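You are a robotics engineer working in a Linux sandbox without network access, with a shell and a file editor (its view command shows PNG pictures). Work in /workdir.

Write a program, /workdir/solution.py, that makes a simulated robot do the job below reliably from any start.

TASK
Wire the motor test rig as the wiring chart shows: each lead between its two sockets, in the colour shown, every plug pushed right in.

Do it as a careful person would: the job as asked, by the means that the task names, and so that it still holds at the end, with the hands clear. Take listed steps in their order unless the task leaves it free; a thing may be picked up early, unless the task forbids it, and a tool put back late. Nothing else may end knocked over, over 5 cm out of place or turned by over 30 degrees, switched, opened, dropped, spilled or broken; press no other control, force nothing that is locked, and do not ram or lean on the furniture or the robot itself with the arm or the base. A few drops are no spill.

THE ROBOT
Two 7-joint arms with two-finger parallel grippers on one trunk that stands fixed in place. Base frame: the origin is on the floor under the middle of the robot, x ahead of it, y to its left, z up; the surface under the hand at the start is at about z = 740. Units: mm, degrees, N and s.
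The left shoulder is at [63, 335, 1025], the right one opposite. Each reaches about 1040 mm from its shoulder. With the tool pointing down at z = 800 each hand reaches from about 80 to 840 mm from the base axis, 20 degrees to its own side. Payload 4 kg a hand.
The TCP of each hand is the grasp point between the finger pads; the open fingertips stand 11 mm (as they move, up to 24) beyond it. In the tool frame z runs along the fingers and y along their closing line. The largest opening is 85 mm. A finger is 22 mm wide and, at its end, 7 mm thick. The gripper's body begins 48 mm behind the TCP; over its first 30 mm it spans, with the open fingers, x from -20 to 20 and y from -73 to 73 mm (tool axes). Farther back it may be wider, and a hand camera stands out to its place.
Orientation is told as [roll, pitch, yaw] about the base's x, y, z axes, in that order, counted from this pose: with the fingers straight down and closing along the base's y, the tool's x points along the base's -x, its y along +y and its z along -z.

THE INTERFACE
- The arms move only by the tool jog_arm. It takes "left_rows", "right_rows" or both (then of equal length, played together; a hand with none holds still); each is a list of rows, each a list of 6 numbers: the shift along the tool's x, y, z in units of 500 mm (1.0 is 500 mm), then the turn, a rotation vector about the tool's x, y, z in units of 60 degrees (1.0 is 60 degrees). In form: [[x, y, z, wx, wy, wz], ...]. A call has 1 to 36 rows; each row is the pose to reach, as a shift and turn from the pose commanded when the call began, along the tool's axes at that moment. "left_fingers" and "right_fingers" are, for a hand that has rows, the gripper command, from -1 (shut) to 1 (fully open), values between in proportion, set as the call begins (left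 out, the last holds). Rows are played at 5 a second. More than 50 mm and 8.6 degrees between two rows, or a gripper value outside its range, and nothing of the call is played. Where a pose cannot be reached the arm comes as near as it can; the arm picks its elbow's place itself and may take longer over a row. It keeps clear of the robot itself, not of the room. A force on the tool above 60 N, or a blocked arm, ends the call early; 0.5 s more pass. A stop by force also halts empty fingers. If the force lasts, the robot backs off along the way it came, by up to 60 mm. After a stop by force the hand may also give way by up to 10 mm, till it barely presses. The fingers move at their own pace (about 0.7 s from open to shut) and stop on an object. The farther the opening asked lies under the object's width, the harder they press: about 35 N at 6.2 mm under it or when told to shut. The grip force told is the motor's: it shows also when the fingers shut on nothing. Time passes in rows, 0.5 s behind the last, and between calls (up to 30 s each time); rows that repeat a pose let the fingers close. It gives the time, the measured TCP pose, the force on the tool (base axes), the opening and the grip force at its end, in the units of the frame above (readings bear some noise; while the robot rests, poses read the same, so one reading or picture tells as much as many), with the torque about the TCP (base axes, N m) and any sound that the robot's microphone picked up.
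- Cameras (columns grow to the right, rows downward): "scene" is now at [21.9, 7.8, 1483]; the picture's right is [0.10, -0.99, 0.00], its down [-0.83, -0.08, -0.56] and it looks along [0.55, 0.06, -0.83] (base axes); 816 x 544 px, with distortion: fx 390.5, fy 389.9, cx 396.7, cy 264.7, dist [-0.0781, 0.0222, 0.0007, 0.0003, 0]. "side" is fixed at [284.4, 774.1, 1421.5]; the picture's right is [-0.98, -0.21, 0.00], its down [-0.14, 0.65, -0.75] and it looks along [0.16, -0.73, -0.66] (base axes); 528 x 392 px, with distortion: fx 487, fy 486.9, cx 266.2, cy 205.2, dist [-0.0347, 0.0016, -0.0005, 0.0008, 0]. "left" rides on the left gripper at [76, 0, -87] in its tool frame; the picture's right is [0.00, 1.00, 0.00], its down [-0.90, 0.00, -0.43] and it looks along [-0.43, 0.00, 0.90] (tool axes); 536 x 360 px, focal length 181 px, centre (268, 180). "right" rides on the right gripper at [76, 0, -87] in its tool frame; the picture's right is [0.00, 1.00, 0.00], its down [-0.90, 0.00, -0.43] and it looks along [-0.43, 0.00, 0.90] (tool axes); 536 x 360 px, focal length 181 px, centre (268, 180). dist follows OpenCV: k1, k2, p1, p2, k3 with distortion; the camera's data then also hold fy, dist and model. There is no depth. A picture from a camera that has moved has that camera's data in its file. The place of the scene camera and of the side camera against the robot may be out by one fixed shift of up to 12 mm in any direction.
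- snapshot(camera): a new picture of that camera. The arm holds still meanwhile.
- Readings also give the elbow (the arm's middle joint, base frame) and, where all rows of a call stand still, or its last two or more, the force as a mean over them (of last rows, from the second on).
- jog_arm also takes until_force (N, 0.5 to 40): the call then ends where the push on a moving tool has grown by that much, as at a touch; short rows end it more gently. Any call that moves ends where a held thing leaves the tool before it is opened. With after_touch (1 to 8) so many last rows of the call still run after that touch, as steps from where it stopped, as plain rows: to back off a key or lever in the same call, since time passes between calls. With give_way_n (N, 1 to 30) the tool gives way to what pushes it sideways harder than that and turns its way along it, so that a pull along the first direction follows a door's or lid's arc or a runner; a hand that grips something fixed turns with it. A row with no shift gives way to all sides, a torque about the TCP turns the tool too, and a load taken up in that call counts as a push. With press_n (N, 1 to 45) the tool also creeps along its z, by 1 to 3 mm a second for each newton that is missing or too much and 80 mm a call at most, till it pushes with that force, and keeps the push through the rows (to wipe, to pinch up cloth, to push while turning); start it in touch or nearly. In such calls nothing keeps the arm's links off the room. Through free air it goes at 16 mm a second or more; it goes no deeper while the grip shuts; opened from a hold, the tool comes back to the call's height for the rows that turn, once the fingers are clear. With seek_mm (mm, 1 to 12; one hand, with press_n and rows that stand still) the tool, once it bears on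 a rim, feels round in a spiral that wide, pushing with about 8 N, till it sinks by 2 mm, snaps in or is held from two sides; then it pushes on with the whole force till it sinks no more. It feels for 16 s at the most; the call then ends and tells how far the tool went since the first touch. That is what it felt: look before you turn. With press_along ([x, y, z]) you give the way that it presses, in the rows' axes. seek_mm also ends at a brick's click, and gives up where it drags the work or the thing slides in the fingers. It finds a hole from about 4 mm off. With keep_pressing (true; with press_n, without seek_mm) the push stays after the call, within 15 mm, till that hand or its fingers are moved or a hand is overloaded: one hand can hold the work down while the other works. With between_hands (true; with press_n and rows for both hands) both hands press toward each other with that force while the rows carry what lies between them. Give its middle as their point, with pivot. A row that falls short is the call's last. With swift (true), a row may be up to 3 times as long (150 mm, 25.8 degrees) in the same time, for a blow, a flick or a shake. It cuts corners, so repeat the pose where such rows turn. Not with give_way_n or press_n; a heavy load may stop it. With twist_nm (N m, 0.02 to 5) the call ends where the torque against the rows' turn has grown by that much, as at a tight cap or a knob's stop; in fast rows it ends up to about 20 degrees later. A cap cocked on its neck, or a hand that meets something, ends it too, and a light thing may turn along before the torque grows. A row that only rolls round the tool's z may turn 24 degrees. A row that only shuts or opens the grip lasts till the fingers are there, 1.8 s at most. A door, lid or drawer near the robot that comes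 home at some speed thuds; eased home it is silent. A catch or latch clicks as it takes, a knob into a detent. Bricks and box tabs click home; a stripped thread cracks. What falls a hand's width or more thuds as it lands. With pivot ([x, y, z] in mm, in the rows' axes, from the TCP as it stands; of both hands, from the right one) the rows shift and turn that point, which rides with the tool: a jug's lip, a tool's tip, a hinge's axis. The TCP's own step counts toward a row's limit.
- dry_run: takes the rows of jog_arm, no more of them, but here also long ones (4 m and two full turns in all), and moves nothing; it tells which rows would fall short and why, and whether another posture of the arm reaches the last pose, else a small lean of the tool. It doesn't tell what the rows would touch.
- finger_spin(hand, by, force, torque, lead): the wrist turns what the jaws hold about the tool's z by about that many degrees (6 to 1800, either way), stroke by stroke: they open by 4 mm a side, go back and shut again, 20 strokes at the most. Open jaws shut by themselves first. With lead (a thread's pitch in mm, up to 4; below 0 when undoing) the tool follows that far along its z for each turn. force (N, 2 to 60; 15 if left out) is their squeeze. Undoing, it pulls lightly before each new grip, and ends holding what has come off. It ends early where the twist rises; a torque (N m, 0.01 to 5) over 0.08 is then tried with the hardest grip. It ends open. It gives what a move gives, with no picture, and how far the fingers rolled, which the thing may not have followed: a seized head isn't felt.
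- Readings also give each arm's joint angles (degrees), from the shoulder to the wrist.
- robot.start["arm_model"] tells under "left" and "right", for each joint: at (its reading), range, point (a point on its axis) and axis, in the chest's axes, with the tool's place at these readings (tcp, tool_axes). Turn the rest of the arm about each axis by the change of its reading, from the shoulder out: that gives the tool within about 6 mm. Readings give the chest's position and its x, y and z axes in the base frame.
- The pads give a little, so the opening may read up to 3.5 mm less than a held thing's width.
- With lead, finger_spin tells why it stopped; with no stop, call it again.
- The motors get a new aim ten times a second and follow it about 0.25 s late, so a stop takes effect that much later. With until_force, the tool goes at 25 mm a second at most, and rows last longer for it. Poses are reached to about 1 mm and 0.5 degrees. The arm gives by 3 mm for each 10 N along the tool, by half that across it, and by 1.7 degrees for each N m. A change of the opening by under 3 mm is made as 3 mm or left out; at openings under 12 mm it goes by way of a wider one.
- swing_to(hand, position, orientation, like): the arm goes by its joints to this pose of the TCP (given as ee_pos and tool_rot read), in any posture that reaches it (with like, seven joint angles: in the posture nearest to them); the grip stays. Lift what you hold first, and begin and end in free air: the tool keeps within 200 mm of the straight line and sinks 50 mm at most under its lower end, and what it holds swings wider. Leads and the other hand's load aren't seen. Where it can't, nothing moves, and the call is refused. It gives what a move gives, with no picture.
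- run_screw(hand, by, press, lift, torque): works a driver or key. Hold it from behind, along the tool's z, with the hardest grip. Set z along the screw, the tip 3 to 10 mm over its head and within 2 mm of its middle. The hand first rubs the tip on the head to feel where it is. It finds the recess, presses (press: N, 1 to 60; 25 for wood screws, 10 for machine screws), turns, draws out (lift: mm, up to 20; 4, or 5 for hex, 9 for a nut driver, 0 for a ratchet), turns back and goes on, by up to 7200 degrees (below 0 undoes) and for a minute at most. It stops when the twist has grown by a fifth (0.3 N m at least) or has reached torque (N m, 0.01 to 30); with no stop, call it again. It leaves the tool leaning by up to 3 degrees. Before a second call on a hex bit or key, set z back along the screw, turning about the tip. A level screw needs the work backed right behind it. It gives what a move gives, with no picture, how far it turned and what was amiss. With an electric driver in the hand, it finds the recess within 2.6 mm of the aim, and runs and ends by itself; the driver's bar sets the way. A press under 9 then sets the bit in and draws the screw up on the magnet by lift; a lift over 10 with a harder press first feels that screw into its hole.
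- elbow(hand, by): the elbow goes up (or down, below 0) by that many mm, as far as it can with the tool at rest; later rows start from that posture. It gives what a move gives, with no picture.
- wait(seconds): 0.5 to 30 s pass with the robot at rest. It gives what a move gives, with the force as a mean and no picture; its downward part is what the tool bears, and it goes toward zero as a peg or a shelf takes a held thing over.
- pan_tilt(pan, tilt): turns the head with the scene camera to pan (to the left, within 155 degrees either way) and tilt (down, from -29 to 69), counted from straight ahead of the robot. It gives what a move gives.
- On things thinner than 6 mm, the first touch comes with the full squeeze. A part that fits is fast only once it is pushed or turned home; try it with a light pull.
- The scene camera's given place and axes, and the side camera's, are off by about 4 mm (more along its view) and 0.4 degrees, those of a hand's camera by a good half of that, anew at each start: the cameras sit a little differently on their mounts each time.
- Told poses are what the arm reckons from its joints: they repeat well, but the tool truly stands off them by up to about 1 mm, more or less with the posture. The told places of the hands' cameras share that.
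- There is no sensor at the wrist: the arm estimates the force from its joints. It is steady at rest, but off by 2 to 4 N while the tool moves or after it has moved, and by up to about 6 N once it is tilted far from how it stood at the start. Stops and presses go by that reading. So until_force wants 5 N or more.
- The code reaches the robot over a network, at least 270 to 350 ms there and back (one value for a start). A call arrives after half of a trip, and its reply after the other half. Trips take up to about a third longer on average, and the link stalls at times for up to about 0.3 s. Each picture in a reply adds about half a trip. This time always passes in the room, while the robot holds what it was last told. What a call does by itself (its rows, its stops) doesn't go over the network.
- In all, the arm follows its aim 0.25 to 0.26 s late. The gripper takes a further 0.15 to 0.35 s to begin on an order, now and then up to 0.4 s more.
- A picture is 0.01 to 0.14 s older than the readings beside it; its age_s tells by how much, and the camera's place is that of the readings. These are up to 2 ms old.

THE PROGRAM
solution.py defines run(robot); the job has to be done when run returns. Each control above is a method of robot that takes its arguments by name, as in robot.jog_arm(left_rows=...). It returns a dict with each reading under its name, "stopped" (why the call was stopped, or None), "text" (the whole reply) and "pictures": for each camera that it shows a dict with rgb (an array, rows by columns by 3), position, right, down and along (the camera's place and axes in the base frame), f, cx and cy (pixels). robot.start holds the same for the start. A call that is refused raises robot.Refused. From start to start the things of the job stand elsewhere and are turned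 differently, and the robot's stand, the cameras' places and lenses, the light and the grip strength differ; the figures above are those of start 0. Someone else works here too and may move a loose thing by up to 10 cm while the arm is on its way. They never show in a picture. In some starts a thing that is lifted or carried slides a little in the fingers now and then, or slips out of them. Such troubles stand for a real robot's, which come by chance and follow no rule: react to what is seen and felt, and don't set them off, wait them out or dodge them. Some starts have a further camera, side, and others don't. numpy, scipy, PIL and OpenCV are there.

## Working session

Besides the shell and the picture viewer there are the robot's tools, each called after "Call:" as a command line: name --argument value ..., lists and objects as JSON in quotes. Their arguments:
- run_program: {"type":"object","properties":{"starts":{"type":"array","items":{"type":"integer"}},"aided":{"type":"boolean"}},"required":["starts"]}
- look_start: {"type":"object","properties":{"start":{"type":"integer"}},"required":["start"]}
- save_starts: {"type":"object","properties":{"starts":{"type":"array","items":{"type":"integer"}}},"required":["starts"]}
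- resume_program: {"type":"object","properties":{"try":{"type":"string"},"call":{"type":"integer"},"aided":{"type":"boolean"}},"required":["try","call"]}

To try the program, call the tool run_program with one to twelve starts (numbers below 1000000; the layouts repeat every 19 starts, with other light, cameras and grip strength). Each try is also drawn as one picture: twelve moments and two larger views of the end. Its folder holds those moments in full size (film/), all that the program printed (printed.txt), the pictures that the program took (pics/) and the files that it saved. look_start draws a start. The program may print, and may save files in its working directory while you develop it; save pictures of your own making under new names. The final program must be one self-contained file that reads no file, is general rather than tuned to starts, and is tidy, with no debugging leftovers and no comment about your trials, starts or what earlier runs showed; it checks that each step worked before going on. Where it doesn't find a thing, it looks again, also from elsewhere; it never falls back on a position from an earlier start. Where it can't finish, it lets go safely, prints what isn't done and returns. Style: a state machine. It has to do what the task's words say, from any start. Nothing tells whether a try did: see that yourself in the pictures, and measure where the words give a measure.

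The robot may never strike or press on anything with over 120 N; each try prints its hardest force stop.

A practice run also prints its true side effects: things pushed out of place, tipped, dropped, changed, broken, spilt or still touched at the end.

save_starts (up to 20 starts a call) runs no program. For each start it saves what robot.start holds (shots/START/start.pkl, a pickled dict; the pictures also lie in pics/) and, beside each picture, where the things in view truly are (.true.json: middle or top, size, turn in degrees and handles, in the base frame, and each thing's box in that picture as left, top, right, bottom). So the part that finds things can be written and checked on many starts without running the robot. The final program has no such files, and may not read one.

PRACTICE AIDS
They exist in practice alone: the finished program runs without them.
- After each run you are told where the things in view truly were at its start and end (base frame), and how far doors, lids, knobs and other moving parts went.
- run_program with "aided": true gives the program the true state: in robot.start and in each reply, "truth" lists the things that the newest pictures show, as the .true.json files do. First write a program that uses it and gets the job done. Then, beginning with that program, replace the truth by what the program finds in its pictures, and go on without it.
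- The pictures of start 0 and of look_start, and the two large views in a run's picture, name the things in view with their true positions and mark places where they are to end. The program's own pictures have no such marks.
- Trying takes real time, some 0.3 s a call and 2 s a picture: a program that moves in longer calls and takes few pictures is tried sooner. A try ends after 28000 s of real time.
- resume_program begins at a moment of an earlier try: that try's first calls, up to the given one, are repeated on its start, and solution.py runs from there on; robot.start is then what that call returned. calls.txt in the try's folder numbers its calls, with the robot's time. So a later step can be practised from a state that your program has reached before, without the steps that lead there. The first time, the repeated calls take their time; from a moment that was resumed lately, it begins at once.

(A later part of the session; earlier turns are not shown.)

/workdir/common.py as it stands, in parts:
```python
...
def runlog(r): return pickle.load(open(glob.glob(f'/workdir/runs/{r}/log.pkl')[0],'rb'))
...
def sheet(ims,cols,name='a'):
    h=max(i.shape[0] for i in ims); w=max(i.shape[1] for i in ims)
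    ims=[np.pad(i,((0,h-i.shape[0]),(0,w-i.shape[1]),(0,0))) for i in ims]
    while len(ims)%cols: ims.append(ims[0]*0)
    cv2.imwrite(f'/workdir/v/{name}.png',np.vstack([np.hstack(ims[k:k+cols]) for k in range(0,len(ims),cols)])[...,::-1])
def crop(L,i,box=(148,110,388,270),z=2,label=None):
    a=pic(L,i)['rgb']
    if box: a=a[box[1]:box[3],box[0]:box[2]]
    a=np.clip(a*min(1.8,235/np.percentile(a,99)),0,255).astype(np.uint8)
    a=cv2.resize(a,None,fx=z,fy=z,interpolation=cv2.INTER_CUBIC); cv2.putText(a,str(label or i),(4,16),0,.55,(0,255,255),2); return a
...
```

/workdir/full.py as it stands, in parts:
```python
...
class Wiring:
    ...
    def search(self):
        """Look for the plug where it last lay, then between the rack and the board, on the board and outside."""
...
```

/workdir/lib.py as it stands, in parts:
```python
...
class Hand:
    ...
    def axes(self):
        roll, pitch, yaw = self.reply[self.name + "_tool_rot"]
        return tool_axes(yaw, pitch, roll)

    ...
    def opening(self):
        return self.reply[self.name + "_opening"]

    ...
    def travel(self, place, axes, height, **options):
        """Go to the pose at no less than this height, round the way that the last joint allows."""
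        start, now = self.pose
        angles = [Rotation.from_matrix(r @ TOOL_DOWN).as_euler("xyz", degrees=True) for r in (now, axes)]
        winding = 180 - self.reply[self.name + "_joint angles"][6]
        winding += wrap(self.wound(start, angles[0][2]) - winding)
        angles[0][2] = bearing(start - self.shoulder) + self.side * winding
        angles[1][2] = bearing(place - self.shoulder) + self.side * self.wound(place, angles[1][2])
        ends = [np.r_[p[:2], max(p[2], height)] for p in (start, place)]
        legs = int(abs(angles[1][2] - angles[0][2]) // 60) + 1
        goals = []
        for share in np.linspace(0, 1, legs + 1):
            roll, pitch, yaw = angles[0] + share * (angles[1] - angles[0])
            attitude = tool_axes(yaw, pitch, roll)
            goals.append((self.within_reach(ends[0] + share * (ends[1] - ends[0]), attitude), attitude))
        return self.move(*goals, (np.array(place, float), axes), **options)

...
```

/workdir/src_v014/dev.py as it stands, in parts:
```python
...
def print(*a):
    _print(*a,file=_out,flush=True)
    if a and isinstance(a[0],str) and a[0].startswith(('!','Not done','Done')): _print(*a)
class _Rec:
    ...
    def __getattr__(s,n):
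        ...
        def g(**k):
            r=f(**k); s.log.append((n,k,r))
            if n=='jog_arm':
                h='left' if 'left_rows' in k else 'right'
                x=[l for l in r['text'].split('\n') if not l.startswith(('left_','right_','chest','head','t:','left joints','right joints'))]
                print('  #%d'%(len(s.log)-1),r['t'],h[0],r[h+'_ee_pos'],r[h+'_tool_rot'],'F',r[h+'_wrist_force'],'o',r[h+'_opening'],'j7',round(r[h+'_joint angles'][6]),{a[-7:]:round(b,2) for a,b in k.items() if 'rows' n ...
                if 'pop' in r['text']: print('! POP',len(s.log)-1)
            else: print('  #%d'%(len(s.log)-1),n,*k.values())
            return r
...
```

Call:
run_program --starts '[2,3,5,6,7,10,11,12]' --aided true

```text
start 2: the program ran to its end; ended at 1144 s after 538 calls; force stops 1, the hardest at 60 N; side effects: none; picture: runs/017_start2/film.png
truly, at the start (base frame, mm): yellow lead middle [496.0, 183.0, 748.0]; yellow plug middle [476.0, 80.0, 766.0], turned 90.0 degrees; yellow plug middle [516.0, 80.0, 766.0], turned 90.0 degrees; blue lead middle [576.0, 183.0, 748.0]; blue plug middle [556.0, 80.0, 766.0], turned 90.0 degrees; blue plug middle [596.0, 80.0, 766.0], turned 90.0 degrees; black lead middle [656.0, 183.0, 748.0]; black plug middle [636.0, 80.0, 766.0], turned 90.0 degrees; black plug middle [676.0, 80.0, 766.0], turned 90.0 degrees; red lead middle [736.0, 183.0, 748.0]; red plug middle [716.0, 80.0, 766.0], turned 90.0 degrees; red plug middle [756.0, 80.0, 766.0], turned 90.0 degrees; yellow lead middle [496.0, -372.0, 748.0]; yellow plug middle [476.0, -270.0, 766.0], turned -90.0 degrees; yellow plug middle [516.0, -270.0, 766.0], turned -90.0 degrees; blue lead middle [576.0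, -373.0, 748.0]
truly, at the end (base frame, mm): yellow lead middle [537.0, 89.0, 762.0]; yellow plug middle [520.0, -2.0, 783.0], turned 117.0 degrees; yellow plug middle [572.0, -3.0, 783.0], turned 121.0 degrees; blue lead middle [554.0, 36.0, 776.0]; blue plug middle [519.0, -46.0, 783.0], turned 89.0 degrees; blue plug middle [571.0, -47.0, 783.0], turned 105.0 degrees; black lead middle [588.0, 62.0, 773.0]; black plug middle [619.0, -48.0, 782.0], turned 113.0 degrees; black plug middle [664.0, -6.0, 783.0], turned 114.0 degrees; red lead middle [660.0, 20.0, 779.0]; red plug middle [663.0, -50.0, 783.0], turned 112.0 degrees; red plug middle [662.0, -100.0, 783.0], turned 119.0 degrees; yellow lead middle [496.0, -372.0, 748.0]; yellow plug middle [476.0, -270.0, 766.0], turned -90.0 degrees; yellow plug middle [516.0, -270.0, 766.0], turned -90.0 degrees; blue lead middle [576.0, -373.0, 748.0]
! lost MOTOR 1 -
! MOTOR 1 - endwise
! bad loose grip 58.8 12
! MOTOR 1 - endwise
! bad loose grip 32.5 6
! haul MOTOR 1 - A- True [ 572.   56. 1267.] [477. 181. 747.]
! stood A- [ 0.38  0.13 -0.  ] 15.2
! MOTOR 1 - slanted
! stood MOTOR 1 - [-0.46 -0.06 -0.  ] 11.5
! not found MOTOR 1 -
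! haul MOTOR 1 - A- True [ 539.   17. 1267.] [487. 181. 747.]
! stood A- [-1.58 -3.52 -0.  ] 14.4
! MOTOR 1 - slanted
! stood MOTOR 1 - [ 0.44 -0.58 -0.  ] 12.8
! lost BATTERY +
! haul BATTERY + IN True [ 704.   20. 1267.] [717. 181. 747.]
! stood IN [ 0.15 -0.39 -0.  ] 14.7
! BATTERY + slanted
! bad loose grip 26.9 78
! BATTERY + across
! haul BATTERY + IN True [ 667.  105. 1266.] [723. 181. 747.]
! stood IN [-0.26 -0.24 -0.  ] 14.8
! BATTERY + slanted
! bad loose grip 26.9 78
! BATTERY + across
! BATTERY + slanted
! stood BATTERY + [-1.04  0.17 -0.  ] 12.5
! top IN True 1.7
Not done: no plug is home in OUT, SIG, V+, PWM, B+, B-, MOTOR 2 +, MOTOR 2 -

start 3: the program ran to its end; ended at 722 s after 335 calls; force stops 0; side effects: none; picture: runs/017_start3/film.png
truly, at the start (base frame, mm): yellow lead middle [446.0, 333.0, 748.0]; yellow plug middle [426.0, 230.0, 766.0], turned 90.0 degrees; yellow plug middle [466.0, 230.0, 766.0], turned 90.0 degrees; blue lead middle [526.0, 333.0, 748.0]; blue plug middle [506.0, 230.0, 766.0], turned 90.0 degrees; blue plug middle [546.0, 230.0, 766.0], turned 90.0 degrees; black lead middle [606.0, 333.0, 748.0]; black plug middle [586.0, 230.0, 766.0], turned 90.0 degrees; black plug middle [626.0, 230.0, 766.0], turned 90.0 degrees; red lead middle [686.0, 333.0, 748.0]; red plug middle [666.0, 230.0, 766.0], turned 90.0 degrees; red plug middle [706.0, 230.0, 766.0], turned 90.0 degrees; yellow lead middle [446.0, -222.0, 748.0]; yellow plug middle [426.0, -120.0, 766.0], turned -90.0 degrees; yellow plug middle [466.0, -120.0, 766.0], turned -90.0 degrees; blue lead middle [526.0, -223.0, 748.0]
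truly, at the end (base frame, mm): yellow lead middle [460.0, 217.0, 761.0]; yellow plug middle [508.0, 148.0, 783.0], turned 136.0 degrees; yellow plug middle [560.0, 151.0, 783.0], turned 144.0 degrees; blue lead middle [489.0, 199.0, 775.0]; blue plug middle [510.0, 104.0, 783.0], turned 117.0 degrees; blue plug middle [562.0, 107.0, 783.0], turned 115.0 degrees; black lead middle [614.0, 198.0, 770.0]; black plug middle [610.0, 109.0, 783.0], turned 173.0 degrees; black plug middle [652.0, 156.0, 783.0], turned 119.0 degrees; red lead middle [619.0, 180.0, 779.0]; red plug middle [654.0, 112.0, 783.0], turned 113.0 degrees; red plug middle [657.0, 62.0, 783.0], turned 117.0 degrees; yellow lead middle [446.0, -222.0, 748.0]; yellow plug middle [426.0, -120.0, 766.0], turned -90.0 degrees; yellow plug middle [466.0, -120.0, 766.0], turned -90.0 degrees; blue lead middle [526.0, -223.0, 748.0]
! lost GND
! not found GND
! haul GND BATTERY - True [ 596.  170. 1267.] [617. 330. 747.]
! stood BATTERY - [ 0.14 -0.06 -0.  ] 15.3
! GND slanted
! stood GND [ 0.17  0.18 -0.  ] 14.1
! top GND True 0.2
! top BATTERY - True 0.4
! lost BATTERY +
! BATTERY + across
! BATTERY + slanted
! stood BATTERY + [ 1.52  0.21 -0.  ] 13.0
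Not done: no plug is home in OUT, SIG, V+, PWM, B+, B-, MOTOR 2 +, MOTOR 2 -

start 5: the program ran to its end; ended at 882 s after 423 calls; force stops 0; side effects: none; picture: runs/017_start5/film.png
truly, at the start (base frame, mm): yellow lead middle [396.0, 383.0, 748.0]; yellow plug middle [376.0, 280.0, 766.0], turned 90.0 degrees; yellow plug middle [416.0, 280.0, 766.0], turned 90.0 degrees; blue lead middle [476.0, 382.0, 748.0]; blue plug middle [456.0, 280.0, 766.0], turned 90.0 degrees; blue plug middle [496.0, 280.0, 766.0], turned 90.0 degrees; black lead middle [556.0, 383.0, 748.0]; black plug middle [536.0, 280.0, 766.0], turned 90.0 degrees; black plug middle [576.0, 280.0, 766.0], turned 90.0 degrees; red lead middle [636.0, 383.0, 748.0]; red plug middle [616.0, 280.0, 766.0], turned 90.0 degrees; red plug middle [656.0, 280.0, 766.0], turned 90.0 degrees; yellow lead middle [396.0, -173.0, 748.0]; yellow plug middle [376.0, -70.0, 766.0], turned -90.0 degrees; yellow plug middle [416.0, -70.0, 766.0], turned -90.0 degrees; blue lead middle [476.0, -173.0, 748.0]
truly, at the end (base frame, mm): yellow lead middle [383.0, 265.0, 762.0]; yellow plug middle [397.0, 197.0, 783.0], turned 120.0 degrees; yellow plug middle [449.0, 202.0, 783.0], turned 137.0 degrees; blue lead middle [382.0, 249.0, 768.0]; blue plug middle [402.0, 153.0, 783.0], turned 116.0 degrees; blue plug middle [453.0, 159.0, 783.0], turned 120.0 degrees; black lead middle [460.0, 272.0, 767.0]; black plug middle [501.0, 164.0, 783.0], turned 121.0 degrees; black plug middle [540.0, 212.0, 782.0], turned 122.0 degrees; red lead middle [699.0, 299.0, 750.0]; red plug middle [625.0, 414.0, 747.0], turned -38.0 degrees; red plug middle [654.0, 279.0, 767.0], turned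 68.0 degrees; yellow lead middle [396.0, -173.0, 748.0]; yellow plug middle [376.0, -70.0, 766.0], turned -90.0 degrees; yellow plug middle [416.0, -70.0, 766.0], turned -90.0 degrees; blue lead middle [476.0, -173.0, 748.0]
! lost A+
! POP 62
! haul A+ MOTOR 1 + True [ 518.  255. 1266.] [410. 389. 746.]
! A+ slanted
! no stand A+ [ 3.24 49.68  0.  ] -60.6
! no stand A+ [ 7.12 45.69  0.  ] -80.9
! no stand A+ [ 9.58 39.85  0.  ] -96.5
! A+ slanted
! bad loose grip 21.8 8
! A+ slanted
! stood A+ [ 0.09 -0.17 -0.  ] 15.8
! top MOTOR 1 - True 0.8
! lost BATTERY +
! BATTERY + slanted
! bad loose grip 26.9 27
! BATTERY + slanted
! bad loose grip 26.9 26
! haul BATTERY + IN True [ 599.  229. 1266.] [616. 382. 746.]
! stood IN [ 0.22 -0.76 -0.  ] 15.9
! BATTERY + slanted
! bad loose grip 26.9 75
! BATTERY + slanted
! bad loose grip 34.7 73
! haul BATTERY + IN True [ 617.  436. 1267.] [588. 382. 746.]
! stood IN [-0.35 -1.44 -0.  ] 15.2
! BATTERY + slanted
! refused row 1 steps farther than a row can; nothing moved
! BATTERY + slanted
! refused row 1 steps farther than a row can; nothing moved
! BATTERY + slanted
! refused row 1 steps farther than a row can; nothing moved
! BATTERY + slanted
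! refused row 1 steps farther than a row can; nothing moved
Not done: no plug is home in BATTERY +, IN, OUT, SIG, V+, PWM, B+, B-, MOTOR 2 +, MOTOR 2 -

start 6: the program ran to its end; ended at 569 s after 289 calls; force stops 0; side effects: none; picture: runs/017_start6/film.png
truly, at the start (base frame, mm): yellow lead middle [496.0, 283.0, 748.0]; yellow plug middle [476.0, 180.0, 766.0], turned 90.0 degrees; yellow plug middle [516.0, 180.0, 766.0], turned 90.0 degrees; blue lead middle [576.0, 283.0, 748.0]; blue plug middle [556.0, 180.0, 766.0], turned 90.0 degrees; blue plug middle [596.0, 180.0, 766.0], turned 90.0 degrees; black lead middle [656.0, 283.0, 748.0]; black plug middle [636.0, 180.0, 766.0], turned 90.0 degrees; black plug middle [676.0, 180.0, 766.0], turned 90.0 degrees; red lead middle [736.0, 283.0, 748.0]; red plug middle [716.0, 180.0, 766.0], turned 90.0 degrees; red plug middle [756.0, 180.0, 766.0], turned 90.0 degrees; yellow lead middle [496.0, -272.0, 748.0]; yellow plug middle [476.0, -170.0, 766.0], turned -90.0 degrees; yellow plug middle [516.0, -170.0, 766.0], turned -90.0 degrees; blue lead middle [576.0, -273.0, 748.0]
truly, at the end (base frame, mm): yellow lead middle [484.0, 181.0, 757.0]; yellow plug middle [510.0, 102.0, 783.0], turned 116.0 degrees; yellow plug middle [562.0, 104.0, 783.0], turned 120.0 degrees; blue lead middle [500.0, 157.0, 774.0]; blue plug middle [512.0, 58.0, 782.0], turned 118.0 degrees; blue plug middle [564.0, 61.0, 782.0], turned 117.0 degrees; black lead middle [746.0, 252.0, 757.0]; black plug middle [674.0, 324.0, 747.0], turned 9.0 degrees; black plug middle [674.0, 179.0, 767.0], turned 117.0 degrees; red lead middle [737.0, 283.0, 748.0]; red plug middle [716.0, 181.0, 767.0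], turned 85.0 degrees; red plug middle [756.0, 180.0, 766.0], turned 90.0 degrees; yellow lead middle [496.0, -272.0, 748.0]; yellow plug middle [476.0, -170.0, 766.0], turned -90.0 degrees; yellow plug middle [516.0, -170.0, 766.0], turned -90.0 degrees; blue lead middle [576.0, -273.0, 748.0]
! lost A+
! POP 60
! haul A+ MOTOR 1 + True [ 600.  156. 1268.] [513. 281. 747.]
! A+ slanted
! stood A+ [ 0.41 -0.44 -0.  ] 13.6
! lost GND
! not found GND
! haul GND BATTERY - True [ 625.  122. 1267.] [655. 281. 747.]
! stood BATTERY - [ 0.33 -0.02 -0.  ] 15.2
! GND slanted
! refused row 1 steps farther than a row can; nothing moved
! GND slanted
! refused row 1 steps farther than a row can; nothing moved
! GND slanted
! refused row 1 steps farther than a row can; nothing moved
! GND slanted
! refused row 1 steps farther than a row can; nothing moved
Not done: no plug is home in BATTERY -, BATTERY +, IN, OUT, SIG, GND, V+, PWM, B+, B-, MOTOR 2 +, MOTOR 2 -

start 7: the program ran to its end; ended at 581 s after 278 calls; force stops 0; side effects: none; picture: runs/017_start7/film.png
truly, at the start (base frame, mm): yellow lead middle [496.0, 333.0, 748.0]; yellow plug middle [476.0, 230.0, 766.0], turned 90.0 degrees; yellow plug middle [516.0, 230.0, 766.0], turned 90.0 degrees; blue lead middle [576.0, 333.0, 748.0]; blue plug middle [556.0, 230.0, 766.0], turned 90.0 degrees; blue plug middle [596.0, 230.0, 766.0], turned 90.0 degrees; black lead middle [656.0, 333.0, 748.0]; black plug middle [636.0, 230.0, 766.0], turned 90.0 degrees; black plug middle [676.0, 230.0, 766.0], turned 90.0 degrees; red lead middle [736.0, 333.0, 748.0]; red plug middle [716.0, 230.0, 766.0], turned 90.0 degrees; red plug middle [756.0, 230.0, 766.0], turned 90.0 degrees; yellow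 lead middle [496.0, -222.0, 748.0]; yellow plug middle [476.0, -120.0, 766.0], turned -90.0 degrees; yellow plug middle [516.0, -120.0, 766.0], turned -90.0 degrees; blue lead middle [576.0, -223.0, 748.0]
truly, at the end (base frame, mm): yellow lead middle [519.0, 250.0, 760.0]; yellow plug middle [548.0, 169.0, 783.0], turned 138.0 degrees; yellow plug middle [600.0, 164.0, 782.0], turned 139.0 degrees; blue lead middle [535.0, 221.0, 775.0]; blue plug middle [544.0, 125.0, 783.0], turned 111.0 degrees; blue plug middle [595.0, 120.0, 783.0], turned 106.0 degrees; black lead middle [619.0, 227.0, 767.0]; black plug middle [643.0, 115.0, 783.0], turned 112.0 degrees; black plug middle [691.0, 155.0, 782.0], turned 109.0 degrees; red lead middle [656.0, 164.0, 777.0]; red plug middle [687.0, 111.0, 783.0], turned 33.0 degrees; red plug middle [682.0, 62.0, 783.0], turned 123.0 degrees; yellow lead middle [496.0, -222.0, 748.0]; yellow plug middle [476.0, -120.0, 766.0], turned -90.0 degrees; yellow plug middle [516.0, -120.0, 766.0], turned -90.0 degrees; blue lead middle [576.0, -223.0, 748.0]
! lost GND
! GND slanted
! stood GND [ 0.03 -0.48 -0.  ] 14.8
! lost BATTERY +
! haul BATTERY + IN True [ 710.  130. 1267.] [671. 332. 747.]
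! stood IN [-0.19  0.19 -0.  ] 15.1
! BATTERY + slanted
! stood BATTERY + [-0.13 -0.57 -0.  ] 14.9
! top BATTERY + True 0.6
Not done: no plug is home in OUT, SIG, V+, PWM, B+, B-, MOTOR 2 +, MOTOR 2 -

start 10: the program ran to its end; ended at 642 s after 302 calls; force stops 0; side effects: none; picture: runs/017_start10/film.png
truly, at the start (base frame, mm): yellow lead middle [496.0, 283.0, 748.0]; yellow plug middle [476.0, 180.0, 766.0], turned 90.0 degrees; yellow plug middle [516.0, 180.0, 766.0], turned 90.0 degrees; blue lead middle [576.0, 283.0, 748.0]; blue plug middle [556.0, 180.0, 766.0], turned 90.0 degrees; blue plug middle [596.0, 180.0, 766.0], turned 90.0 degrees; black lead middle [656.0, 283.0, 748.0]; black plug middle [636.0, 180.0, 766.0], turned 90.0 degrees; black plug middle [676.0, 180.0, 766.0], turned 90.0 degrees; red lead middle [736.0, 283.0, 748.0]; red plug middle [716.0, 180.0, 766.0], turned 90.0 degrees; red plug middle [756.0, 180.0, 766.0], turned 90.0 degrees; yellow lead middle [496.0, -272.0, 748.0]; yellow plug middle [476.0, -170.0, 766.0], turned -90.0 degrees; yellow plug middle [516.0, -170.0, 766.0], turned -90.0 degrees; blue lead middle [576.0, -273.0, 748.0]
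truly, at the end (base frame, mm): yellow lead middle [496.0, 283.0, 748.0]; yellow plug middle [476.0, 180.0, 766.0], turned 90.0 degrees; yellow plug middle [516.0, 180.0, 766.0], turned 90.0 degrees; blue lead middle [576.0, 283.0, 748.0]; blue plug middle [556.0, 180.0, 766.0], turned 90.0 degrees; blue plug middle [596.0, 180.0, 766.0], turned 90.0 degrees; black lead middle [656.0, 283.0, 748.0]; black plug middle [636.0, 180.0, 766.0], turned 90.0 degrees; black plug middle [676.0, 180.0, 766.0], turned 90.0 degrees; red lead middle [736.0, 283.0, 748.0]; red plug middle [716.0, 180.0, 766.0], turned 90.0 degrees; red plug middle [756.0, 180.0, 766.0], turned 90.0 degrees; yellow lead middle [538.0, -157.0, 769.0]; yellow plug middle [566.0, -97.0, 783.0], turned -141.0 degrees; yellow plug middle [621.0, -56.0, 783.0], turned -134.0 degrees; blue lead middle [529.0, -157.0, 767.0]
! lost PWM
! haul PWM SIG True [ 655. -145. 1266.] [ 560. -270.  746.]
! stood SIG [-0.36  1.81 -0.  ] 15.1
! PWM slanted
! stood PWM [ 0.03  0.87 -0.  ] 14.2
! lost SIG
! POP 196
! haul SIG PWM True [ 695. -147. 1265.] [ 626. -267.  746.]
! SIG slanted
! stood SIG [ 0.45  0.67 -0.  ] 15.6
! top SIG True 1.9
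Not done: no plug is home in BATTERY -, BATTERY +, IN, GND, A+, A-, MOTOR 1 +, MOTOR 1 -

start 11: the program ran to its end; ended at 802 s after 390 calls; force stops 0; side effects: none; picture: runs/017_start11/film.png
truly, at the start (base frame, mm): yellow lead middle [496.0, 283.0, 748.0]; yellow plug middle [476.0, 180.0, 766.0], turned 90.0 degrees; yellow plug middle [516.0, 180.0, 766.0], turned 90.0 degrees; blue lead middle [576.0, 282.0, 748.0]; blue plug middle [556.0, 180.0, 766.0], turned 90.0 degrees; blue plug middle [596.0, 180.0, 766.0], turned 90.0 degrees; black lead middle [656.0, 283.0, 748.0]; black plug middle [636.0, 180.0, 766.0], turned 90.0 degrees; black plug middle [676.0, 180.0, 766.0], turned 90.0 degrees; red lead middle [736.0, 283.0, 748.0]; red plug middle [716.0, 180.0, 766.0], turned 90.0 degrees; red plug middle [756.0, 180.0, 766.0], turned 90.0 degrees; yellow lead middle [496.0, -273.0, 748.0]; yellow plug middle [476.0, -170.0, 766.0], turned -90.0 degrees; yellow plug middle [516.0, -170.0, 766.0], turned -90.0 degrees; blue lead middle [576.0, -273.0, 748.0]
truly, at the end (base frame, mm): yellow lead middle [512.0, 199.0, 760.0]; yellow plug middle [527.0, 109.0, 783.0], turned 124.0 degrees; yellow plug middle [579.0, 104.0, 783.0], turned 129.0 degrees; blue lead middle [511.0, 155.0, 774.0]; blue plug middle [523.0, 66.0, 783.0], turned 107.0 degrees; blue plug middle [574.0, 60.0, 783.0], turned 105.0 degrees; black lead middle [593.0, 164.0, 769.0]; black plug middle [622.0, 56.0, 783.0], turned 112.0 degrees; black plug middle [670.0, 95.0, 783.0], turned 109.0 degrees; red lead middle [656.0, 125.0, 782.0]; red plug middle [666.0, 51.0, 783.0], turned 110.0 degrees; red plug middle [661.0, 2.0, 782.0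], turned 110.0 degrees; yellow lead middle [496.0, -273.0, 748.0]; yellow plug middle [476.0, -170.0, 766.0], turned -90.0 degrees; yellow plug middle [516.0, -170.0, 766.0], turned -90.0 degrees; blue lead middle [576.0, -273.0, 748.0]
! lost A+
! A+ slanted
! stood A+ [-0.23 -0.12 -0.  ] 15.5
! top A+ True 0.3
! lost A-
! A- across
! A- slanted
! stood A- [-0.3  0.7 -0. ] 12.9
! not found A-
! POP 223
! haul A- MOTOR 1 - True [ 585.  119. 1266.] [583. 279. 747.]
! A- slanted
! no stand A- [-2.45  5.11 -0.  ] 5.6
! no stand A- [-2.19  6.51 -0.  ] 5.7
! no stand A- [-2.93 -8.05 -0.  ] 10.4
! A- slanted
! stood A- [-0.23  0.35 -0.  ] 14.2
Not done: no plug is home in OUT, SIG, V+, PWM, B+, B-, MOTOR 2 +, MOTOR 2 -

start 12: the program ran to its end; ended at 788 s after 383 calls; force stops 1, the hardest at 60 N; side effects: none; picture: runs/017_start12/film.png
truly, at the start (base frame, mm): yellow lead middle [446.0, 283.0, 748.0]; yellow plug middle [426.0, 180.0, 766.0], turned 90.0 degrees; yellow plug middle [466.0, 180.0, 766.0], turned 90.0 degrees; blue lead middle [526.0, 282.0, 748.0]; blue plug middle [506.0, 180.0, 766.0], turned 90.0 degrees; blue plug middle [546.0, 180.0, 766.0], turned 90.0 degrees; black lead middle [606.0, 283.0, 748.0]; black plug middle [586.0, 180.0, 766.0], turned 90.0 degrees; black plug middle [626.0, 180.0, 766.0], turned 90.0 degrees; red lead middle [686.0, 283.0, 748.0]; red plug middle [666.0, 180.0, 766.0], turned 90.0 degrees; red plug middle [706.0, 180.0, 766.0], turned 90.0 degrees; yellow lead middle [446.0, -273.0, 748.0]; yellow plug middle [426.0, -170.0, 766.0], turned -90.0 degrees; yellow plug middle [466.0, -170.0, 766.0], turned -90.0 degrees; blue lead middle [526.0, -273.0, 748.0]
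truly, at the end (base frame, mm): yellow lead middle [472.0, 191.0, 761.0]; yellow plug middle [485.0, 107.0, 783.0], turned 60.0 degrees; yellow plug middle [537.0, 107.0, 783.0], turned 130.0 degrees; blue lead middle [476.0, 160.0, 769.0]; blue plug middle [484.0, 63.0, 783.0], turned 116.0 degrees; blue plug middle [536.0, 63.0, 783.0], turned 113.0 degrees; black lead middle [543.0, 165.0, 770.0]; black plug middle [584.0, 62.0, 783.0], turned 115.0 degrees; black plug middle [629.0, 106.0, 782.0], turned 116.0 degrees; red lead middle [612.0, 135.0, 782.0]; red plug middle [628.0, 62.0, 783.0], turned 115.0 degrees; red plug middle [628.0, 12.0, 783.0], turned 115.0 degrees; yellow lead middle [446.0, -273.0, 748.0]; yellow plug middle [426.0, -170.0, 766.0], turned -90.0 degrees; yellow plug middle [466.0, -170.0, 766.0], turned -90.0 degrees; blue lead middle [526.0, -273.0, 748.0]
! lost MOTOR 1 +
! haul MOTOR 1 + A+ True [ 508.  154. 1267.] [436. 301. 747.]
! stood A+ [-0.03  0.46 -0.  ] 15.0
! MOTOR 1 + slanted
! no stand MOTOR 1 + [18.56 42.21  0.  ] -58.2
! no stand MOTOR 1 + [20.28 35.91  0.  ] -75.1
! no stand MOTOR 1 + [20.67 28.32  0.  ] -83.1
! MOTOR 1 + slanted
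! stood MOTOR 1 + [-0.37  0.31 -0.  ] 17.4
! top A+ True 0.5
! lost BATTERY -
! not found BATTERY -
! POP 273
! haul BATTERY - GND True [ 629.  142. 1268.] [617. 279. 747.]
! top GND True 0.6
! BATTERY - slanted
! stood BATTERY - [ 0.35 -0.19 -0.  ] 17.2
! top BATTERY - True 0.4
Not done: no plug is home in OUT, SIG, V+, PWM, B+, B-, MOTOR 2 +, MOTOR 2 -
```

```bash
cd /workdir && f(){ grep -n -m1 -B$3 -A$4 -- "$2" runs/017_start$1/log.txt | cut -d: -f2- | cut -c1-190; echo; }; f 6 "refused" 9 0; f 5 "refused" 7 0; f 5 "no stand A+" 12 0; f 2 "bad loose grip 26.9" 9 0; f 5 "bad loose grip 26.9" 9 0
```

```text
 -0.36} 
414-  #252 snapshot left
415-examine [655.23 280.72 747.42] 0.9 (array([674.8 , 325.19, 745.65]), -83, 0)
416-===== pick_loose GND
417-grip GND slanted 22 yaw -83 pitch -30 opening 26 crowd 0 plug [674. 333. 746.] -83 0
418-! GND slanted
 -0.36} 
420-  #254 snapshot left
 -0.39} left hand out of reach, approached as far as the arm can: ro
! refused row 1 steps farther than a row can; nothing moved

656-examine [588.49 381.59 746.36] 1.1 (array([625.82, 414.93, 745.65]), -127, 0)
657-===== pick_loose BATTERY +
658-grip BATTERY + slanted 14 yaw -127 pitch -30 opening 26 crowd 0 plug [630. 421. 746.] -127 0
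659-! BATTERY + slanted
 -0.36} 
661-  #388 snapshot left
 -0.39} left hand out of reach, approached as far as the arm can: ro
! refused row 1 steps farther than a row can; nothing moved

 -1.0} 
162-  #97 214.3 l [409.0, 438.6, 869.0] [0.3, -29.9, -51.7] F [-1.4, 0.8, -3.7] o 12.9 j7 -28  
163-===== stand A+
164-stand [417.8  281.7  757.86] 130 0 [-15.59  -0.    32.11] -60
165-  #98 224.2 l [405.9, 349.2, 868.5] [1.8, 27.4, -163.9] F [1.1, 0.8, -0.3] o 12.9 j7 -125  
 ro
167-  #100 snapshot left
168-slanted (array([ 2.03, -0.52, -1.15]), -58.4) [ 0.1  -1.65 -0.  ]
 12} left hand out of reach, approached as far as the arm can: ro
 6} left hand out of reach, approached as far as the arm can: ro
171-touch -60.6
172-sought -60.6
! no stand A+ [ 3.24 49.68  0.  ] -60.6

 -0.36} 
600-  #362 snapshot left
601-examine [717.29 181.13 746.77] 1.19 (array([727.67, 218.07, 746.59]), -27, 0)
602-===== pick_loose BATTERY +
603-grip BATTERY + slanted 31 yaw -27 pitch -30 opening 26 crowd 0 plug [721. 221. 747.] -27 0
604-! BATTERY + slanted
 -0.36} 
606-  #364 snapshot left
 -0.39} left hand out of reach, approached as far as the arm can: ro
! bad loose grip 26.9 78

 -0.36} 
476-  #273 snapshot left
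477-examine [598.94 228.67 796.52] 1.22 (array([593.08, 223.9 , 796.42]), -141, 0)
478-===== pick_loose BATTERY +
479-grip BATTERY + slanted 14 yaw -141 pitch -30 opening 26 crowd 0 plug [599. 229. 796.] -141 0
480-! BATTERY + slanted
 -0.36} 
482-  #275 snapshot left
 -0.39} left hand out of reach, approached as far as the arm can: ro
! bad loose grip 26.9 27
```

```bash
cd /workdir && python -c "
from common import *
import re
for s in (2,12):
    L=runlog('017_start%d'%s)
    for i,(n,k,r) in enumerate(L):
        if r.get('stopped') and 'force' in r['stopped'] and 'until_force' not in k: print(s,i,r['stopped'])
        elif r.get('stopped') and re.search('6\d|above',r['stopped']): print(s,i,r['stopped'])
"; grep -h -o "row [0-9]*: [a-z0-9 ]*" runs/017*/log.txt | sort | uniq -c
```

```text
2 525 stopped in row 8 (left hand): the force on the tool passed its limit at 60 N (the readings are from after the stop); the commanded pose is now the measured one
12 340 stopped in row 8 (left hand): the force on the tool passed its limit at 60 N (the readings are from after the stop); the commanded pose is now the measured one<string>:8: SyntaxWarning: invalid escape sequence '\d'
```

```bash
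cd /workdir && cat > sh.py <<'E'
import sys,re
from common import *
def show(run,a,b):
    L=runlog(run)
    for i in range(a,b+1):
        n,k,r=L[i]
        if n!='jog_arm': print(i,n); continue
        h='left' if 'left_rows' in k else 'right'
        x=[l for l in r['text'].split('\n') if not l.startswith(('left_','right_','chest','head','t:','left joints','right joints'))]
        print(i,len(k[h+'_rows']),r[h+'_ee_pos'],r[h+'_tool_rot'],'F',r[h+'_wrist_force'],'o',r[h+'_opening'],'J',[round(v) for v in r[h+'_joint angles']],{a[-7:]:round(b,1) for a,b in k.items() if 'rows' not in a and 'along' not in a} or '',re.sub(r'.*as the arm can: |\(1 is at the shoulder\)|\(the readings.*','',' | '.join(x))[:150])
if __name__=='__main__':
    a=sys.argv[1:]
    for j in range(0,len(a),3): print(a[j]); show(a[j],int(a[j+1]),int(a[j+2]))
E
python sh.py 017_start6 253 255 017_start5 387 389 017_start5 97 101 017_start2 363 365 017_start5 274 276 017_start2 521 527 017_start12 336 342
```

```text
017_start6
253 6 [637.4, 357.6, 844.7] [0.0, -0.1, 89.8] F [0.7, -0.3, 0.3] o 26.7 J [27, 61, 67, 75, 124, -78, -52] {'fingers': -0.4} 
254 snapshot
255 22 [656.1, 350.7, 844.6] [1.0, -18.1, -156.8] F [-0.8, -0.5, 0.2] o 26.7 J [13, 80, 92, 40, 96, -117, -175] {'fingers': -0.4} row 19 (row 19: joint 6, 7 at its end ; short by 3.0 mm and 7.0 degrees)
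017_start5
387 5 [617.0, 457.7, 843.7] [-0.3, -0.2, 89.8] F [-0.4, 0.9, -0.2] o 26.9 J [18, 62, 70, 77, 122, -79, -39] {'fingers': -0.4} 
388 snapshot
389 22 [632.0, 436.6, 843.5] [1.1, -24.2, -154.5] F [0.5, -1.2, 2.5] o 26.9 J [0, 77, 74, 31, 111, -118, -175] {'fingers': -0.4} row 19 (row 19: joint 6, 7 at its end ; short by 3.0 mm and 7.0 degrees)
017_start5
97 10 [409.0, 438.6, 869.0] [0.3, -29.9, -51.7] F [-1.4, 0.8, -3.7] o 12.9 J [-1, 35, 58, 125, -64, 69, -28]  
98 22 [405.9, 349.2, 868.5] [1.8, 27.4, -163.9] F [1.1, 0.8, -0.3] o 12.9 J [-24, 15, -31, 145, 108, 17, -125]  
99 15 [406.9, 348.3, 869.1] [1.8, 27.9, -164.8] F [0.3, 1.5, -1.1] o 12.9 J [-36, 19, -48, 145, 105, 23, -122]  row 1 (row 1: joint 4 at its end ; short by 4.0 mm and 5.0 degrees)
100 snapshot
101 13 [406.7, 347.6, 868.7] [1.9, 27.9, -165.3] F [0.5, 0.4, 0.4] o 12.9 J [-44, 23, -59, 145, 102, 29, -119] {'l_force': 12} row 1 (row 1: joint 4 at its end ; short by 7.0 mm and 6.0 degrees)
017_start2
363 6 [717.6, 257.5, 845.0] [0.0, 0.2, 90.0] F [1.5, 0.9, -0.5] o 26.9 J [26, 68, 63, 49, 124, -86, -73] {'fingers': -0.4} 
364 snapshot
365 22 [693.9, 247.6, 844.0] [0.0, -11.8, -173.2] F [-0.3, 0.6, 0.0] o 26.9 J [21, 80, 93, 31, 94, -112, -175] {'fingers': -0.4} row 16 (row 16: joint 7 at its end ; short by 3.0 mm and 7.0 degrees)
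017_start5
274 9 [617.2, 457.7, 844.6] [0.0, -0.4, 89.9] F [-1.3, -1.7, -0.2] o 26.9 J [9, 51, 43, 76, 144, -66, -52] {'fingers': -0.4} 
275 snapshot
276 22 [610.0, 269.1, 844.3] [1.1, -25.7, -160.3] F [-2.1, 0.9, 0.1] o 26.9 J [21, 76, 79, 46, 108, -118, -176] {'fingers': -0.4} row 20 (row 20: joint 6, 7 at its end ; short by 11.0 mm and 6.0 degrees)
017_start2
521 1 [660.7, -101.2, 816.1] [0.9, -21.4, 27.9] F [0.4, 1.6, 0.4] o 26.2 J [60, 81, 84, 35, 118, -82, -54] {'fingers': -0.4} 
522 4 [659.3, -99.0, 850.6] [1.1, -20.5, 27.8] F [0.2, 0.9, -0.1] o 26.9 J [58, 78, 84, 32, 118, -86, -54]  
523 7 [658.6, -100.5, 851.1] [0.3, -12.1, 9.8] F [0.2, -1.3, 1.0] o 0.0 J [55, 75, 78, 34, 114, -86, -31] {'fingers': -1.0} 
524 11 [658.8, -101.2, 837.0] [0.3, -12.0, 9.8] F [-0.3, 0.9, 0.3] o 0.0 J [55, 76, 78, 35, 114, -84, -31] {'l_force': 6} stopped in row 8 (left hand): the force on the tool changed by as much as was asked; the commanded pose now lies on the row's line, as far along as th
525 8 [658.5, -101.4, 830.5] [0.6, -11.7, 10.2] F [0.7, 0.8, 1.3] o 0.0 J [55, 77, 78, 34, 114, -85, -32] {'press_n': 22, 'e_way_n': 1} heard: snap | stops so far: 1, the hardest at 60 N | stopped in row 8 (left hand): the force on the tool passed its limit at 60 N 
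526 4 [658.2, -101.0, 874.9] [0.6, -11.8, 10.2] F [1.1, 0.0, -1.8] o 0.0 J [53, 74, 78, 30, 115, -89, -34]  stops so far: 1, the hardest at 60 N
527 16 [512.2, 19.4, 843.9] [0.0, 0.0, 89.8] F [2.8, 0.0, -0.3] o 26.9 J [70, 69, 85, 83, 112, -88, -79] {'fingers': -0.4} stops so far: 1, the hardest at 60 N
017_start12
336 1 [629.2, 108.4, 816.0] [-0.6, -0.4, 59.9] F [1.5, 0.7, -1.6] o 26.8 J [38, 56, 37, 68, 147, -65, -61] {'fingers': -0.4} 
337 4 [626.7, 110.5, 852.0] [0.1, 0.1, 59.9] F [0.3, 0.6, -2.4] o 26.8 J [38, 54, 38, 66, 148, -70, -62]  
338 5 [629.7, 105.1, 851.8] [0.1, 0.1, 59.9] F [0.0, 0.8, -1.3] o 0.0 J [38, 54, 38, 64, 148, -71, -62] {'fingers': -1.0} 
339 11 [631.6, 105.0, 835.1] [0.1, 0.1, 59.9] F [0.1, -1.1, -1.7] o 0.0 J [38, 56, 38, 65, 147, -70, -62] {'l_force': 6} stopped in row 9 (left hand): the force on the tool changed by as much as was asked; the commanded pose now lies on the row's line, as far along as th
340 8 [631.0, 105.5, 830.4] [0.3, 0.2, 60.3] F [1.4, -2.1, 0.6] o 0.0 J [38, 56, 38, 65, 147, -69, -62] {'press_n': 22, 'e_way_n': 1} heard: snap | stops so far: 1, the hardest at 60 N | stopped in row 8 (left hand): the force on the tool passed its limit at 60 N 
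341 4 [631.1, 105.2, 875.2] [0.2, 0.2, 60.3] F [0.5, -0.9, -1.0] o 0.0 J [38, 53, 39, 62, 148, -75, -63]  stops so far: 1, the hardest at 60 N
342 7 [675.4, 192.9, 840.5] [-0.1, 0.0, 60.2] F [0.2, -1.8, -1.4] o 26.8 J [28, 58, 39, 60, 146, -72, -54] {'fingers': -0.4} stops so far: 1, the hardest at 60 N
```

```bash
cd /workdir && grep -n -m1 -B16 -A22 "stood MOTOR 1 -" runs/017_start2/log.txt | grep -v "^[0-9]*- *-\?[0-9.]*}" | cut -d- -f2- | cut -c1-170; echo; grep -n -m1 -B10 -A14 "stood A-" runs/017_start11/log.txt | cut -d- -f2- | cut -c1-170
```

```text
down [ 0.13  0.54 -0.23] False
  #148 314.3 l [529.2, 231.7, 766.2] [-0.4, -29.9, -85.9] F [-0.4, 1.3, 0.5] o 27.6 j7 -36  
  #149 315.7 l [529.4, 231.8, 766.6] [-0.4, -29.9, -85.9] F [-0.1, 1.0, 1.2] o 12.9 j7 -36 {'fingers': -1.0} 
  #150 318.6 l [529.3, 231.6, 869.1] [-0.4, -29.9, -85.9] F [-0.3, 0.5, -1.1] o 12.9 j7 -49  
===== stand MOTOR 1 -
stand [557.62  81.11 758.26] 115 5 [-17.02  -0.    32.14] -60
  #151 323.9 l [543.6, 138.3, 869.4] [1.7, 33.4, 163.2] F [-0.5, 0.2, -0.7] o 12.9 j7 -2  
  #152 327.1 l [549.6, 98.3, 830.0] [0.1, 59.8, 115.4] F [-1.2, 1.5, -0.2] o 12.9 j7 14  
  #153 snapshot left
slanted (array([ 0.52,  0.28, -0.03]), -59.8) [-0.23 -0.55  0.  ]
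  #154 329.8 l [548.8, 98.0, 809.5] [0.1, 59.8, 114.9] F [0.3, 1.2, -0.2] o 12.9 j7 16 {'l_force': 12} 
  #155 332.5 l [548.6, 97.9, 796.0] [-0.7, 60.1, 114.3] F [-1.3, -0.2, 0.4] o 12.9 j7 18 {'l_force': 6} 
touch 8.1
  #156 334.1 l [548.3, 97.6, 792.4] [-0.9, 60.7, 114.0] F [-2.4, 0.9, 9.8] o 12.9 j7 19 {'press_n': 10, 'e_way_n': 1} 
direct 11.5
sought 11.5
 [-0.46 -0.06 -0.  ] 11.5
  #157 336.1 l [548.2, 97.5, 791.9] [-0.9, 60.7, 114.0] F [-1.3, -0.5, -0.4] o 26.9 j7 19 {'fingers': -0.36} 
  #158 338.5 l [537.6, 120.9, 852.4] [-0.7, 60.0, 114.1] F [-0.1, -0.3, -0.3] o 26.9 j7 8  
===== choose MOTOR 1 -
===== find MOTOR 1 -
  #159 342.4 l [507.1, 156.5, 844.0] [0.2, 0.1, 90.3] F [-0.1, 0.5, -0.1] o 26.9 j7 24 {'fingers': -0.36} 
  #160 snapshot left
  #161 345.6 l [564.7, 93.6, 839.9] [0.2, 0.0, 59.9] F [-0.5, 2.2, 1.3] o 26.9 j7 56 {'fingers': -0.36} 
  #162 snapshot left
plug [552.52  79.71 758.26] [-4.87 -0.85  0.  ] 0.39 cord 220.0
===== search MOTOR 1 -
search MOTOR 1 -
  #163 349.2 l [474.7, 292.8, 844.4] [-0.1, 0.0, 90.0] F [0.5, -0.9, 0.3] o 26.9 j7 33 {'fingers': -0.36} 
  #164 snapshot left
  #165 352.0 l [530.3, 247.7, 843.9] [-0.1, 0.0, 90.0] F [-2.0, 2.2, -1.4] o 26.9 j7 35 {'fingers': -0.36} 
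  #166 snapshot left
  #167 354.5 l [574.8, 293.6, 844.1] [-0.1, 0.0, 90.0] F [-0.7, 0.2, 0.4] o 26.9 j7 44 {'fingers': -0.36} 
  #168 snapshot left
examine [530.13 217.04 747.22] 0.0 (array([528.63, 208.04, 747.22]), 0, 0)
  #169 357.5 l [518.4, 242.6, 844.9] [-0.1, 0.0, 90.0] F [1.4, 2.1, -0.1] o 26.9 j7 33 {'fingers': -0.36} 
  #170 snapshot left
  #171 360.5 l [626.7, 242.2, 843.4] [0.1, 0.0, 90.0] F [0.4, 1.5, -0.3] o 26.9 j7 46 {'fingers': -0.36} 
  #172 snapshot left

  #162 331.0 l [585.6, 198.9, 869.8] [-3.6, 55.6, 116.6] F [0.6, 3.5, -1.6] o 12.8 j7 71  
  #163 332.9 l [585.5, 194.6, 831.0] [0.3, 60.0, 125.5] F [0.9, 0.5, -0.4] o 12.8 j7 72  
  #164 snapshot left
slanted (array([-0.01, -1.67,  0.07]), -59.8) [-0.71 -0.94 -0.  ]
  #165 335.6 l [585.3, 196.0, 808.5] [-0.3, 59.7, 124.6] F [0.3, 2.2, -0.7] o 12.8 j7 74 {'l_force': 12} 
  #166 338.2 l [585.0, 196.2, 795.7] [-0.2, 59.7, 124.7] F [0.5, 3.5, -0.3] o 12.8 j7 74 {'l_force': 6} 
touch 8.1
  #167 339.8 l [584.9, 196.3, 790.6] [0.1, 60.4, 125.1] F [-0.5, 5.6, 9.4] o 12.8 j7 75 {'press_n': 10, 'e_way_n': 1} 
direct 12.9
sought 12.9
 [-0.3  0.7 -0. ] 12.9
  #168 342.1 l [584.7, 196.2, 790.6] [0.1, 60.5, 125.1] F [1.1, 4.3, -0.8] o 27.5 j7 75 {'fingers': -0.36} 
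  #169 344.5 l [570.1, 217.2, 850.2] [0.2, 60.0, 125.3] F [0.2, 2.8, -1.4] o 27.5 j7 71  
===== choose A-
===== find A-
  #170 348.1 l [545.5, 255.2, 844.3] [0.1, 0.2, 90.1] F [1.3, 1.1, 0.0] o 27.5 j7 58 {'fingers': -0.36} 
  #171 snapshot left
  #172 351.2 l [602.7, 191.3, 840.2] [0.0, 0.0, 60.0] F [1.9, 2.1, -1.5] o 27.5 j7 82 {'fingers': -0.36} 
  #173 snapshot left
plug [593.07 177.91 758.57] [-2.38 -0.84 -0.  ] 0.35 cord 155.0
===== search A-
search A-
  #174 354.6 l [532.7, 355.7, 845.0] [-0.3, -0.3, 89.9] F [-0.1, 0.8, -1.5] o 27.5 j7 69 {'fingers': -0.36} 
  #175 snapshot left
  #176 357.4 l [587.2, 310.6, 844.6] [0.2, 0.3, 90.0] F [0.4, -0.7, -1.5] o 27.5 j7 67 {'fingers': -0.36} 
```

```bash
cd /workdir && cat common.py | head -40; python -c "
from common import *
L=runlog('017_start2'); M=runlog('017_start11')
sheet([crop(L,160,(168,60,368,220),2),crop(L,162,(168,60,368,220),2),crop(M,171,(168,60,368,220),2),crop(M,173,(168,60,368,220),2)],2)
for X,i in ((L,162),(M,173)):
    for t in X[i][2]['truth']:
        if 'plug' in t['name'] and 'blue' in str(t): print(t)
"
```

```text
import pickle, json, numpy as np, cv2
def load(i): return pickle.load(open(f'/workdir/shots/{i}/start.pkl','rb'))
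def truth(i):
    out={}
    for c in ('scene','left','right','side'):
        try: t=json.load(open(f'/workdir/shots/{i}/pics/000_{c}.true.json'))['things']
        except Exception: continue
        for x in t: out[(x['name'],tuple(x['centre']))]=x
    return list(out.values())
def project(p,P):
    P=np.asarray(P,float); d=P-np.asarray(p['position'])
    z=d@np.asarray(p['along']); x=d@np.asarray(p['right'])/z; y=d@np.asarray(p['down'])/z
    if 'dist' in p:
        k1,k2,p1,p2,k3=p['dist']; r=x*x+y*y; g=1+k1*r+k2*r*r+k3*r**3
        x,y=x*g+2*p1*x*y+p2*(r+2*x*x), y*g+p1*(r+2*y*y)+2*p2*x*y
    return np.stack([p['f']*x+p['cx'],p.get('fy',p['f'])*y+p['cy']],-1)
def warp(p,o,u,v,w,h):
    a,b=np.meshgrid(np.arange(w),np.arange(h))
    P=np.asarray(o)+a[...,None]*np.asarray(u)+b[...,None]*np.asarray(v)
    m=project(p,P).astype(np.float32)
    return cv2.remap(np.ascontiguousarray(p['rgb']),m[...,0],m[...,1],cv2.INTER_CUBIC)
import glob
def runlog(r): return pickle.load(open(glob.glob(f'/workdir/runs/{r}/log.pkl')[0],'rb'))
def pic(L,i): return list(L[i][2]['pictures'].values())[0]
def sheet(ims,cols,name='a'):
    h=max(i.shape[0] for i in ims); w=max(i.shape[1] for i in ims)
    ims=[np.pad(i,((0,h-i.shape[0]),(0,w-i.shape[1]),(0,0))) for i in ims]
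    while len(ims)%cols: ims.append(ims[0]*0)
    cv2.imwrite(f'/workdir/v/{name}.png',np.vstack([np.hstack(ims[k:k+cols]) for k in range(0,len(ims),cols)])[...,::-1])
def crop(L,i,box=(148,110,388,270),z=2,label=None):
    a=pic(L,i)['rgb']
    if box: a=a[box[1]:box[3],box[0]:box[2]]
    a=np.clip(a*min(1.8,235/np.percentile(a,99)),0,255).astype(np.uint8)
    a=cv2.resize(a,None,fx=z,fy=z,interpolation=cv2.INTER_CUBIC); cv2.putText(a,str(label or i),(4,16),0,.55,(0,255,255),2); return a
def snaps(L): return [i for i,l in enumerate(L) if l[0]=='snapshot']
{'name': 'blue plug', 'centre': [553.0, 82.0, 772.0], 'size': [13.0, 13.0, 47.0], 'yaw': -137.0, 'tilt': 11, 'foot_top_z': [747.0, 796.0]}
{'name': 'blue plug', 'centre': [595.0, 79.0, 767.0], 'size': [13.0, 13.0, 47.0], 'yaw': 86.0, 'tilt': 7, 'foot_top_z': [743.0, 792.0]}
{'name': 'blue plug', 'centre': [523.0, 65.0, 783.0], 'size': [13.0, 13.0, 47.0], 'yaw': 107.0, 'tilt': 0, 'foot_top_z': [759.0, 806.0]}
{'name': 'blue plug', 'centre': [594.0, 181.0, 767.0], 'size': [13.0, 13.0, 47.0], 'yaw': 39.0, 'tilt': 8, 'foot_top_z': [743.0, 792.0]}
```

View /workdir/v/a.png

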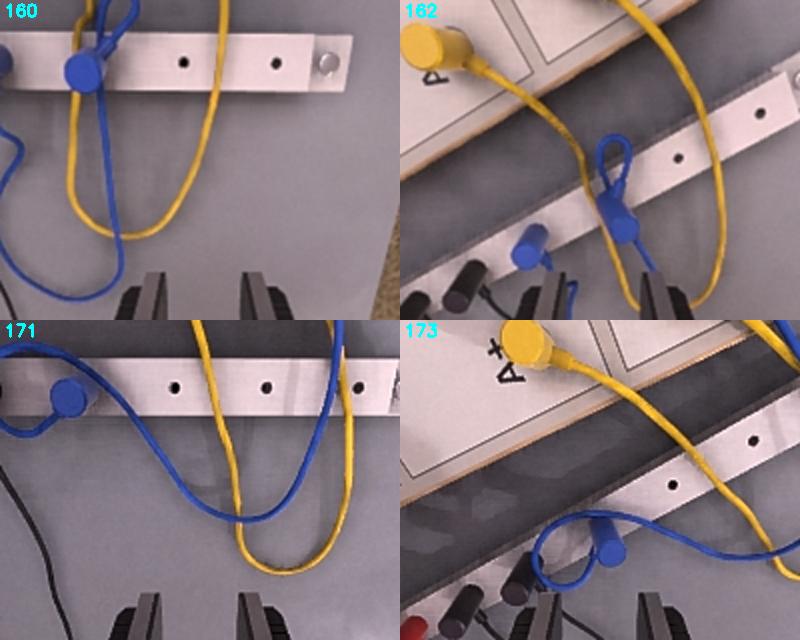

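```bash
cd /workdir && cat > t10.py <<'E'
import re,glob,sys
from common import *
import lib
res=[]
for d in sorted(glob.glob('runs/01[4-7]*')):
    lines=open(d+'/log.txt').read().split('\n')
    L=None; last=None
    for l in lines:
        m=re.match(r'  #(\d+) snapshot',l)
        if m: last=int(m.group(1))
        m=re.match(r'plug \[(.*?)\] \[(.*?)\] (\S+) cord',l)
        if m and float(m.group(3))<0.6:
            L=L or runlog(d[5:])
            foot=np.array(m.group(1).split(),float)-np.array(m.group(2).split(),float)
            near=[t for t in L[last][2].get('truth',[]) if 'plug' in t['name'] and np.linalg.norm(np.array(t['centre'][:2])-foot[:2])<12 and t.get('tilt',0)<30]
            res.append((float(m.group(3)),bool(near),near and near[0].get('tilt'),near and near[0]['name'][:3],d[5:],last))
res.sort()
print('absent',[r[0] for r in res if not r[1]])
print('present',[(r[0],r[2],r[3]) for r in res if r[1]])
E
python t10.py
```

```text
absent [-0.02, -0.01, -0.01, 0.0, 0.0, 0.0, 0.0, 0.0, 0.0, 0.0, 0.0, 0.0, 0.0, 0.01, 0.02, 0.02, 0.02, 0.03, 0.04, 0.04, 0.06, 0.07, 0.07, 0.07, 0.09, 0.09, 0.09, 0.1, 0.1, 0.11, 0.11, 0.12, 0.13, 0.14, 0.15, 0.16, 0.16, 0.27, 0.27]
present [(0.35, 8, 'blu'), (0.39, 11, 'blu'), (0.41, 0, 'red'), (0.41, 8, 'bla'), (0.42, 0, 'bla'), (0.43, 6, 'yel'), (0.48, 8, 'bla'), (0.49, 6, 'yel'), (0.5, 8, 'yel'), (0.51, 8, 'red'), (0.55, 6, 'yel'), (0.55, 7, 'red'), (0.56, 5, 'yel'), (0.57, 8, 'bla'), (0.58, 11, 'red'), (0.59, 0, 'yel'), (0.59, 0, 'yel')]
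```

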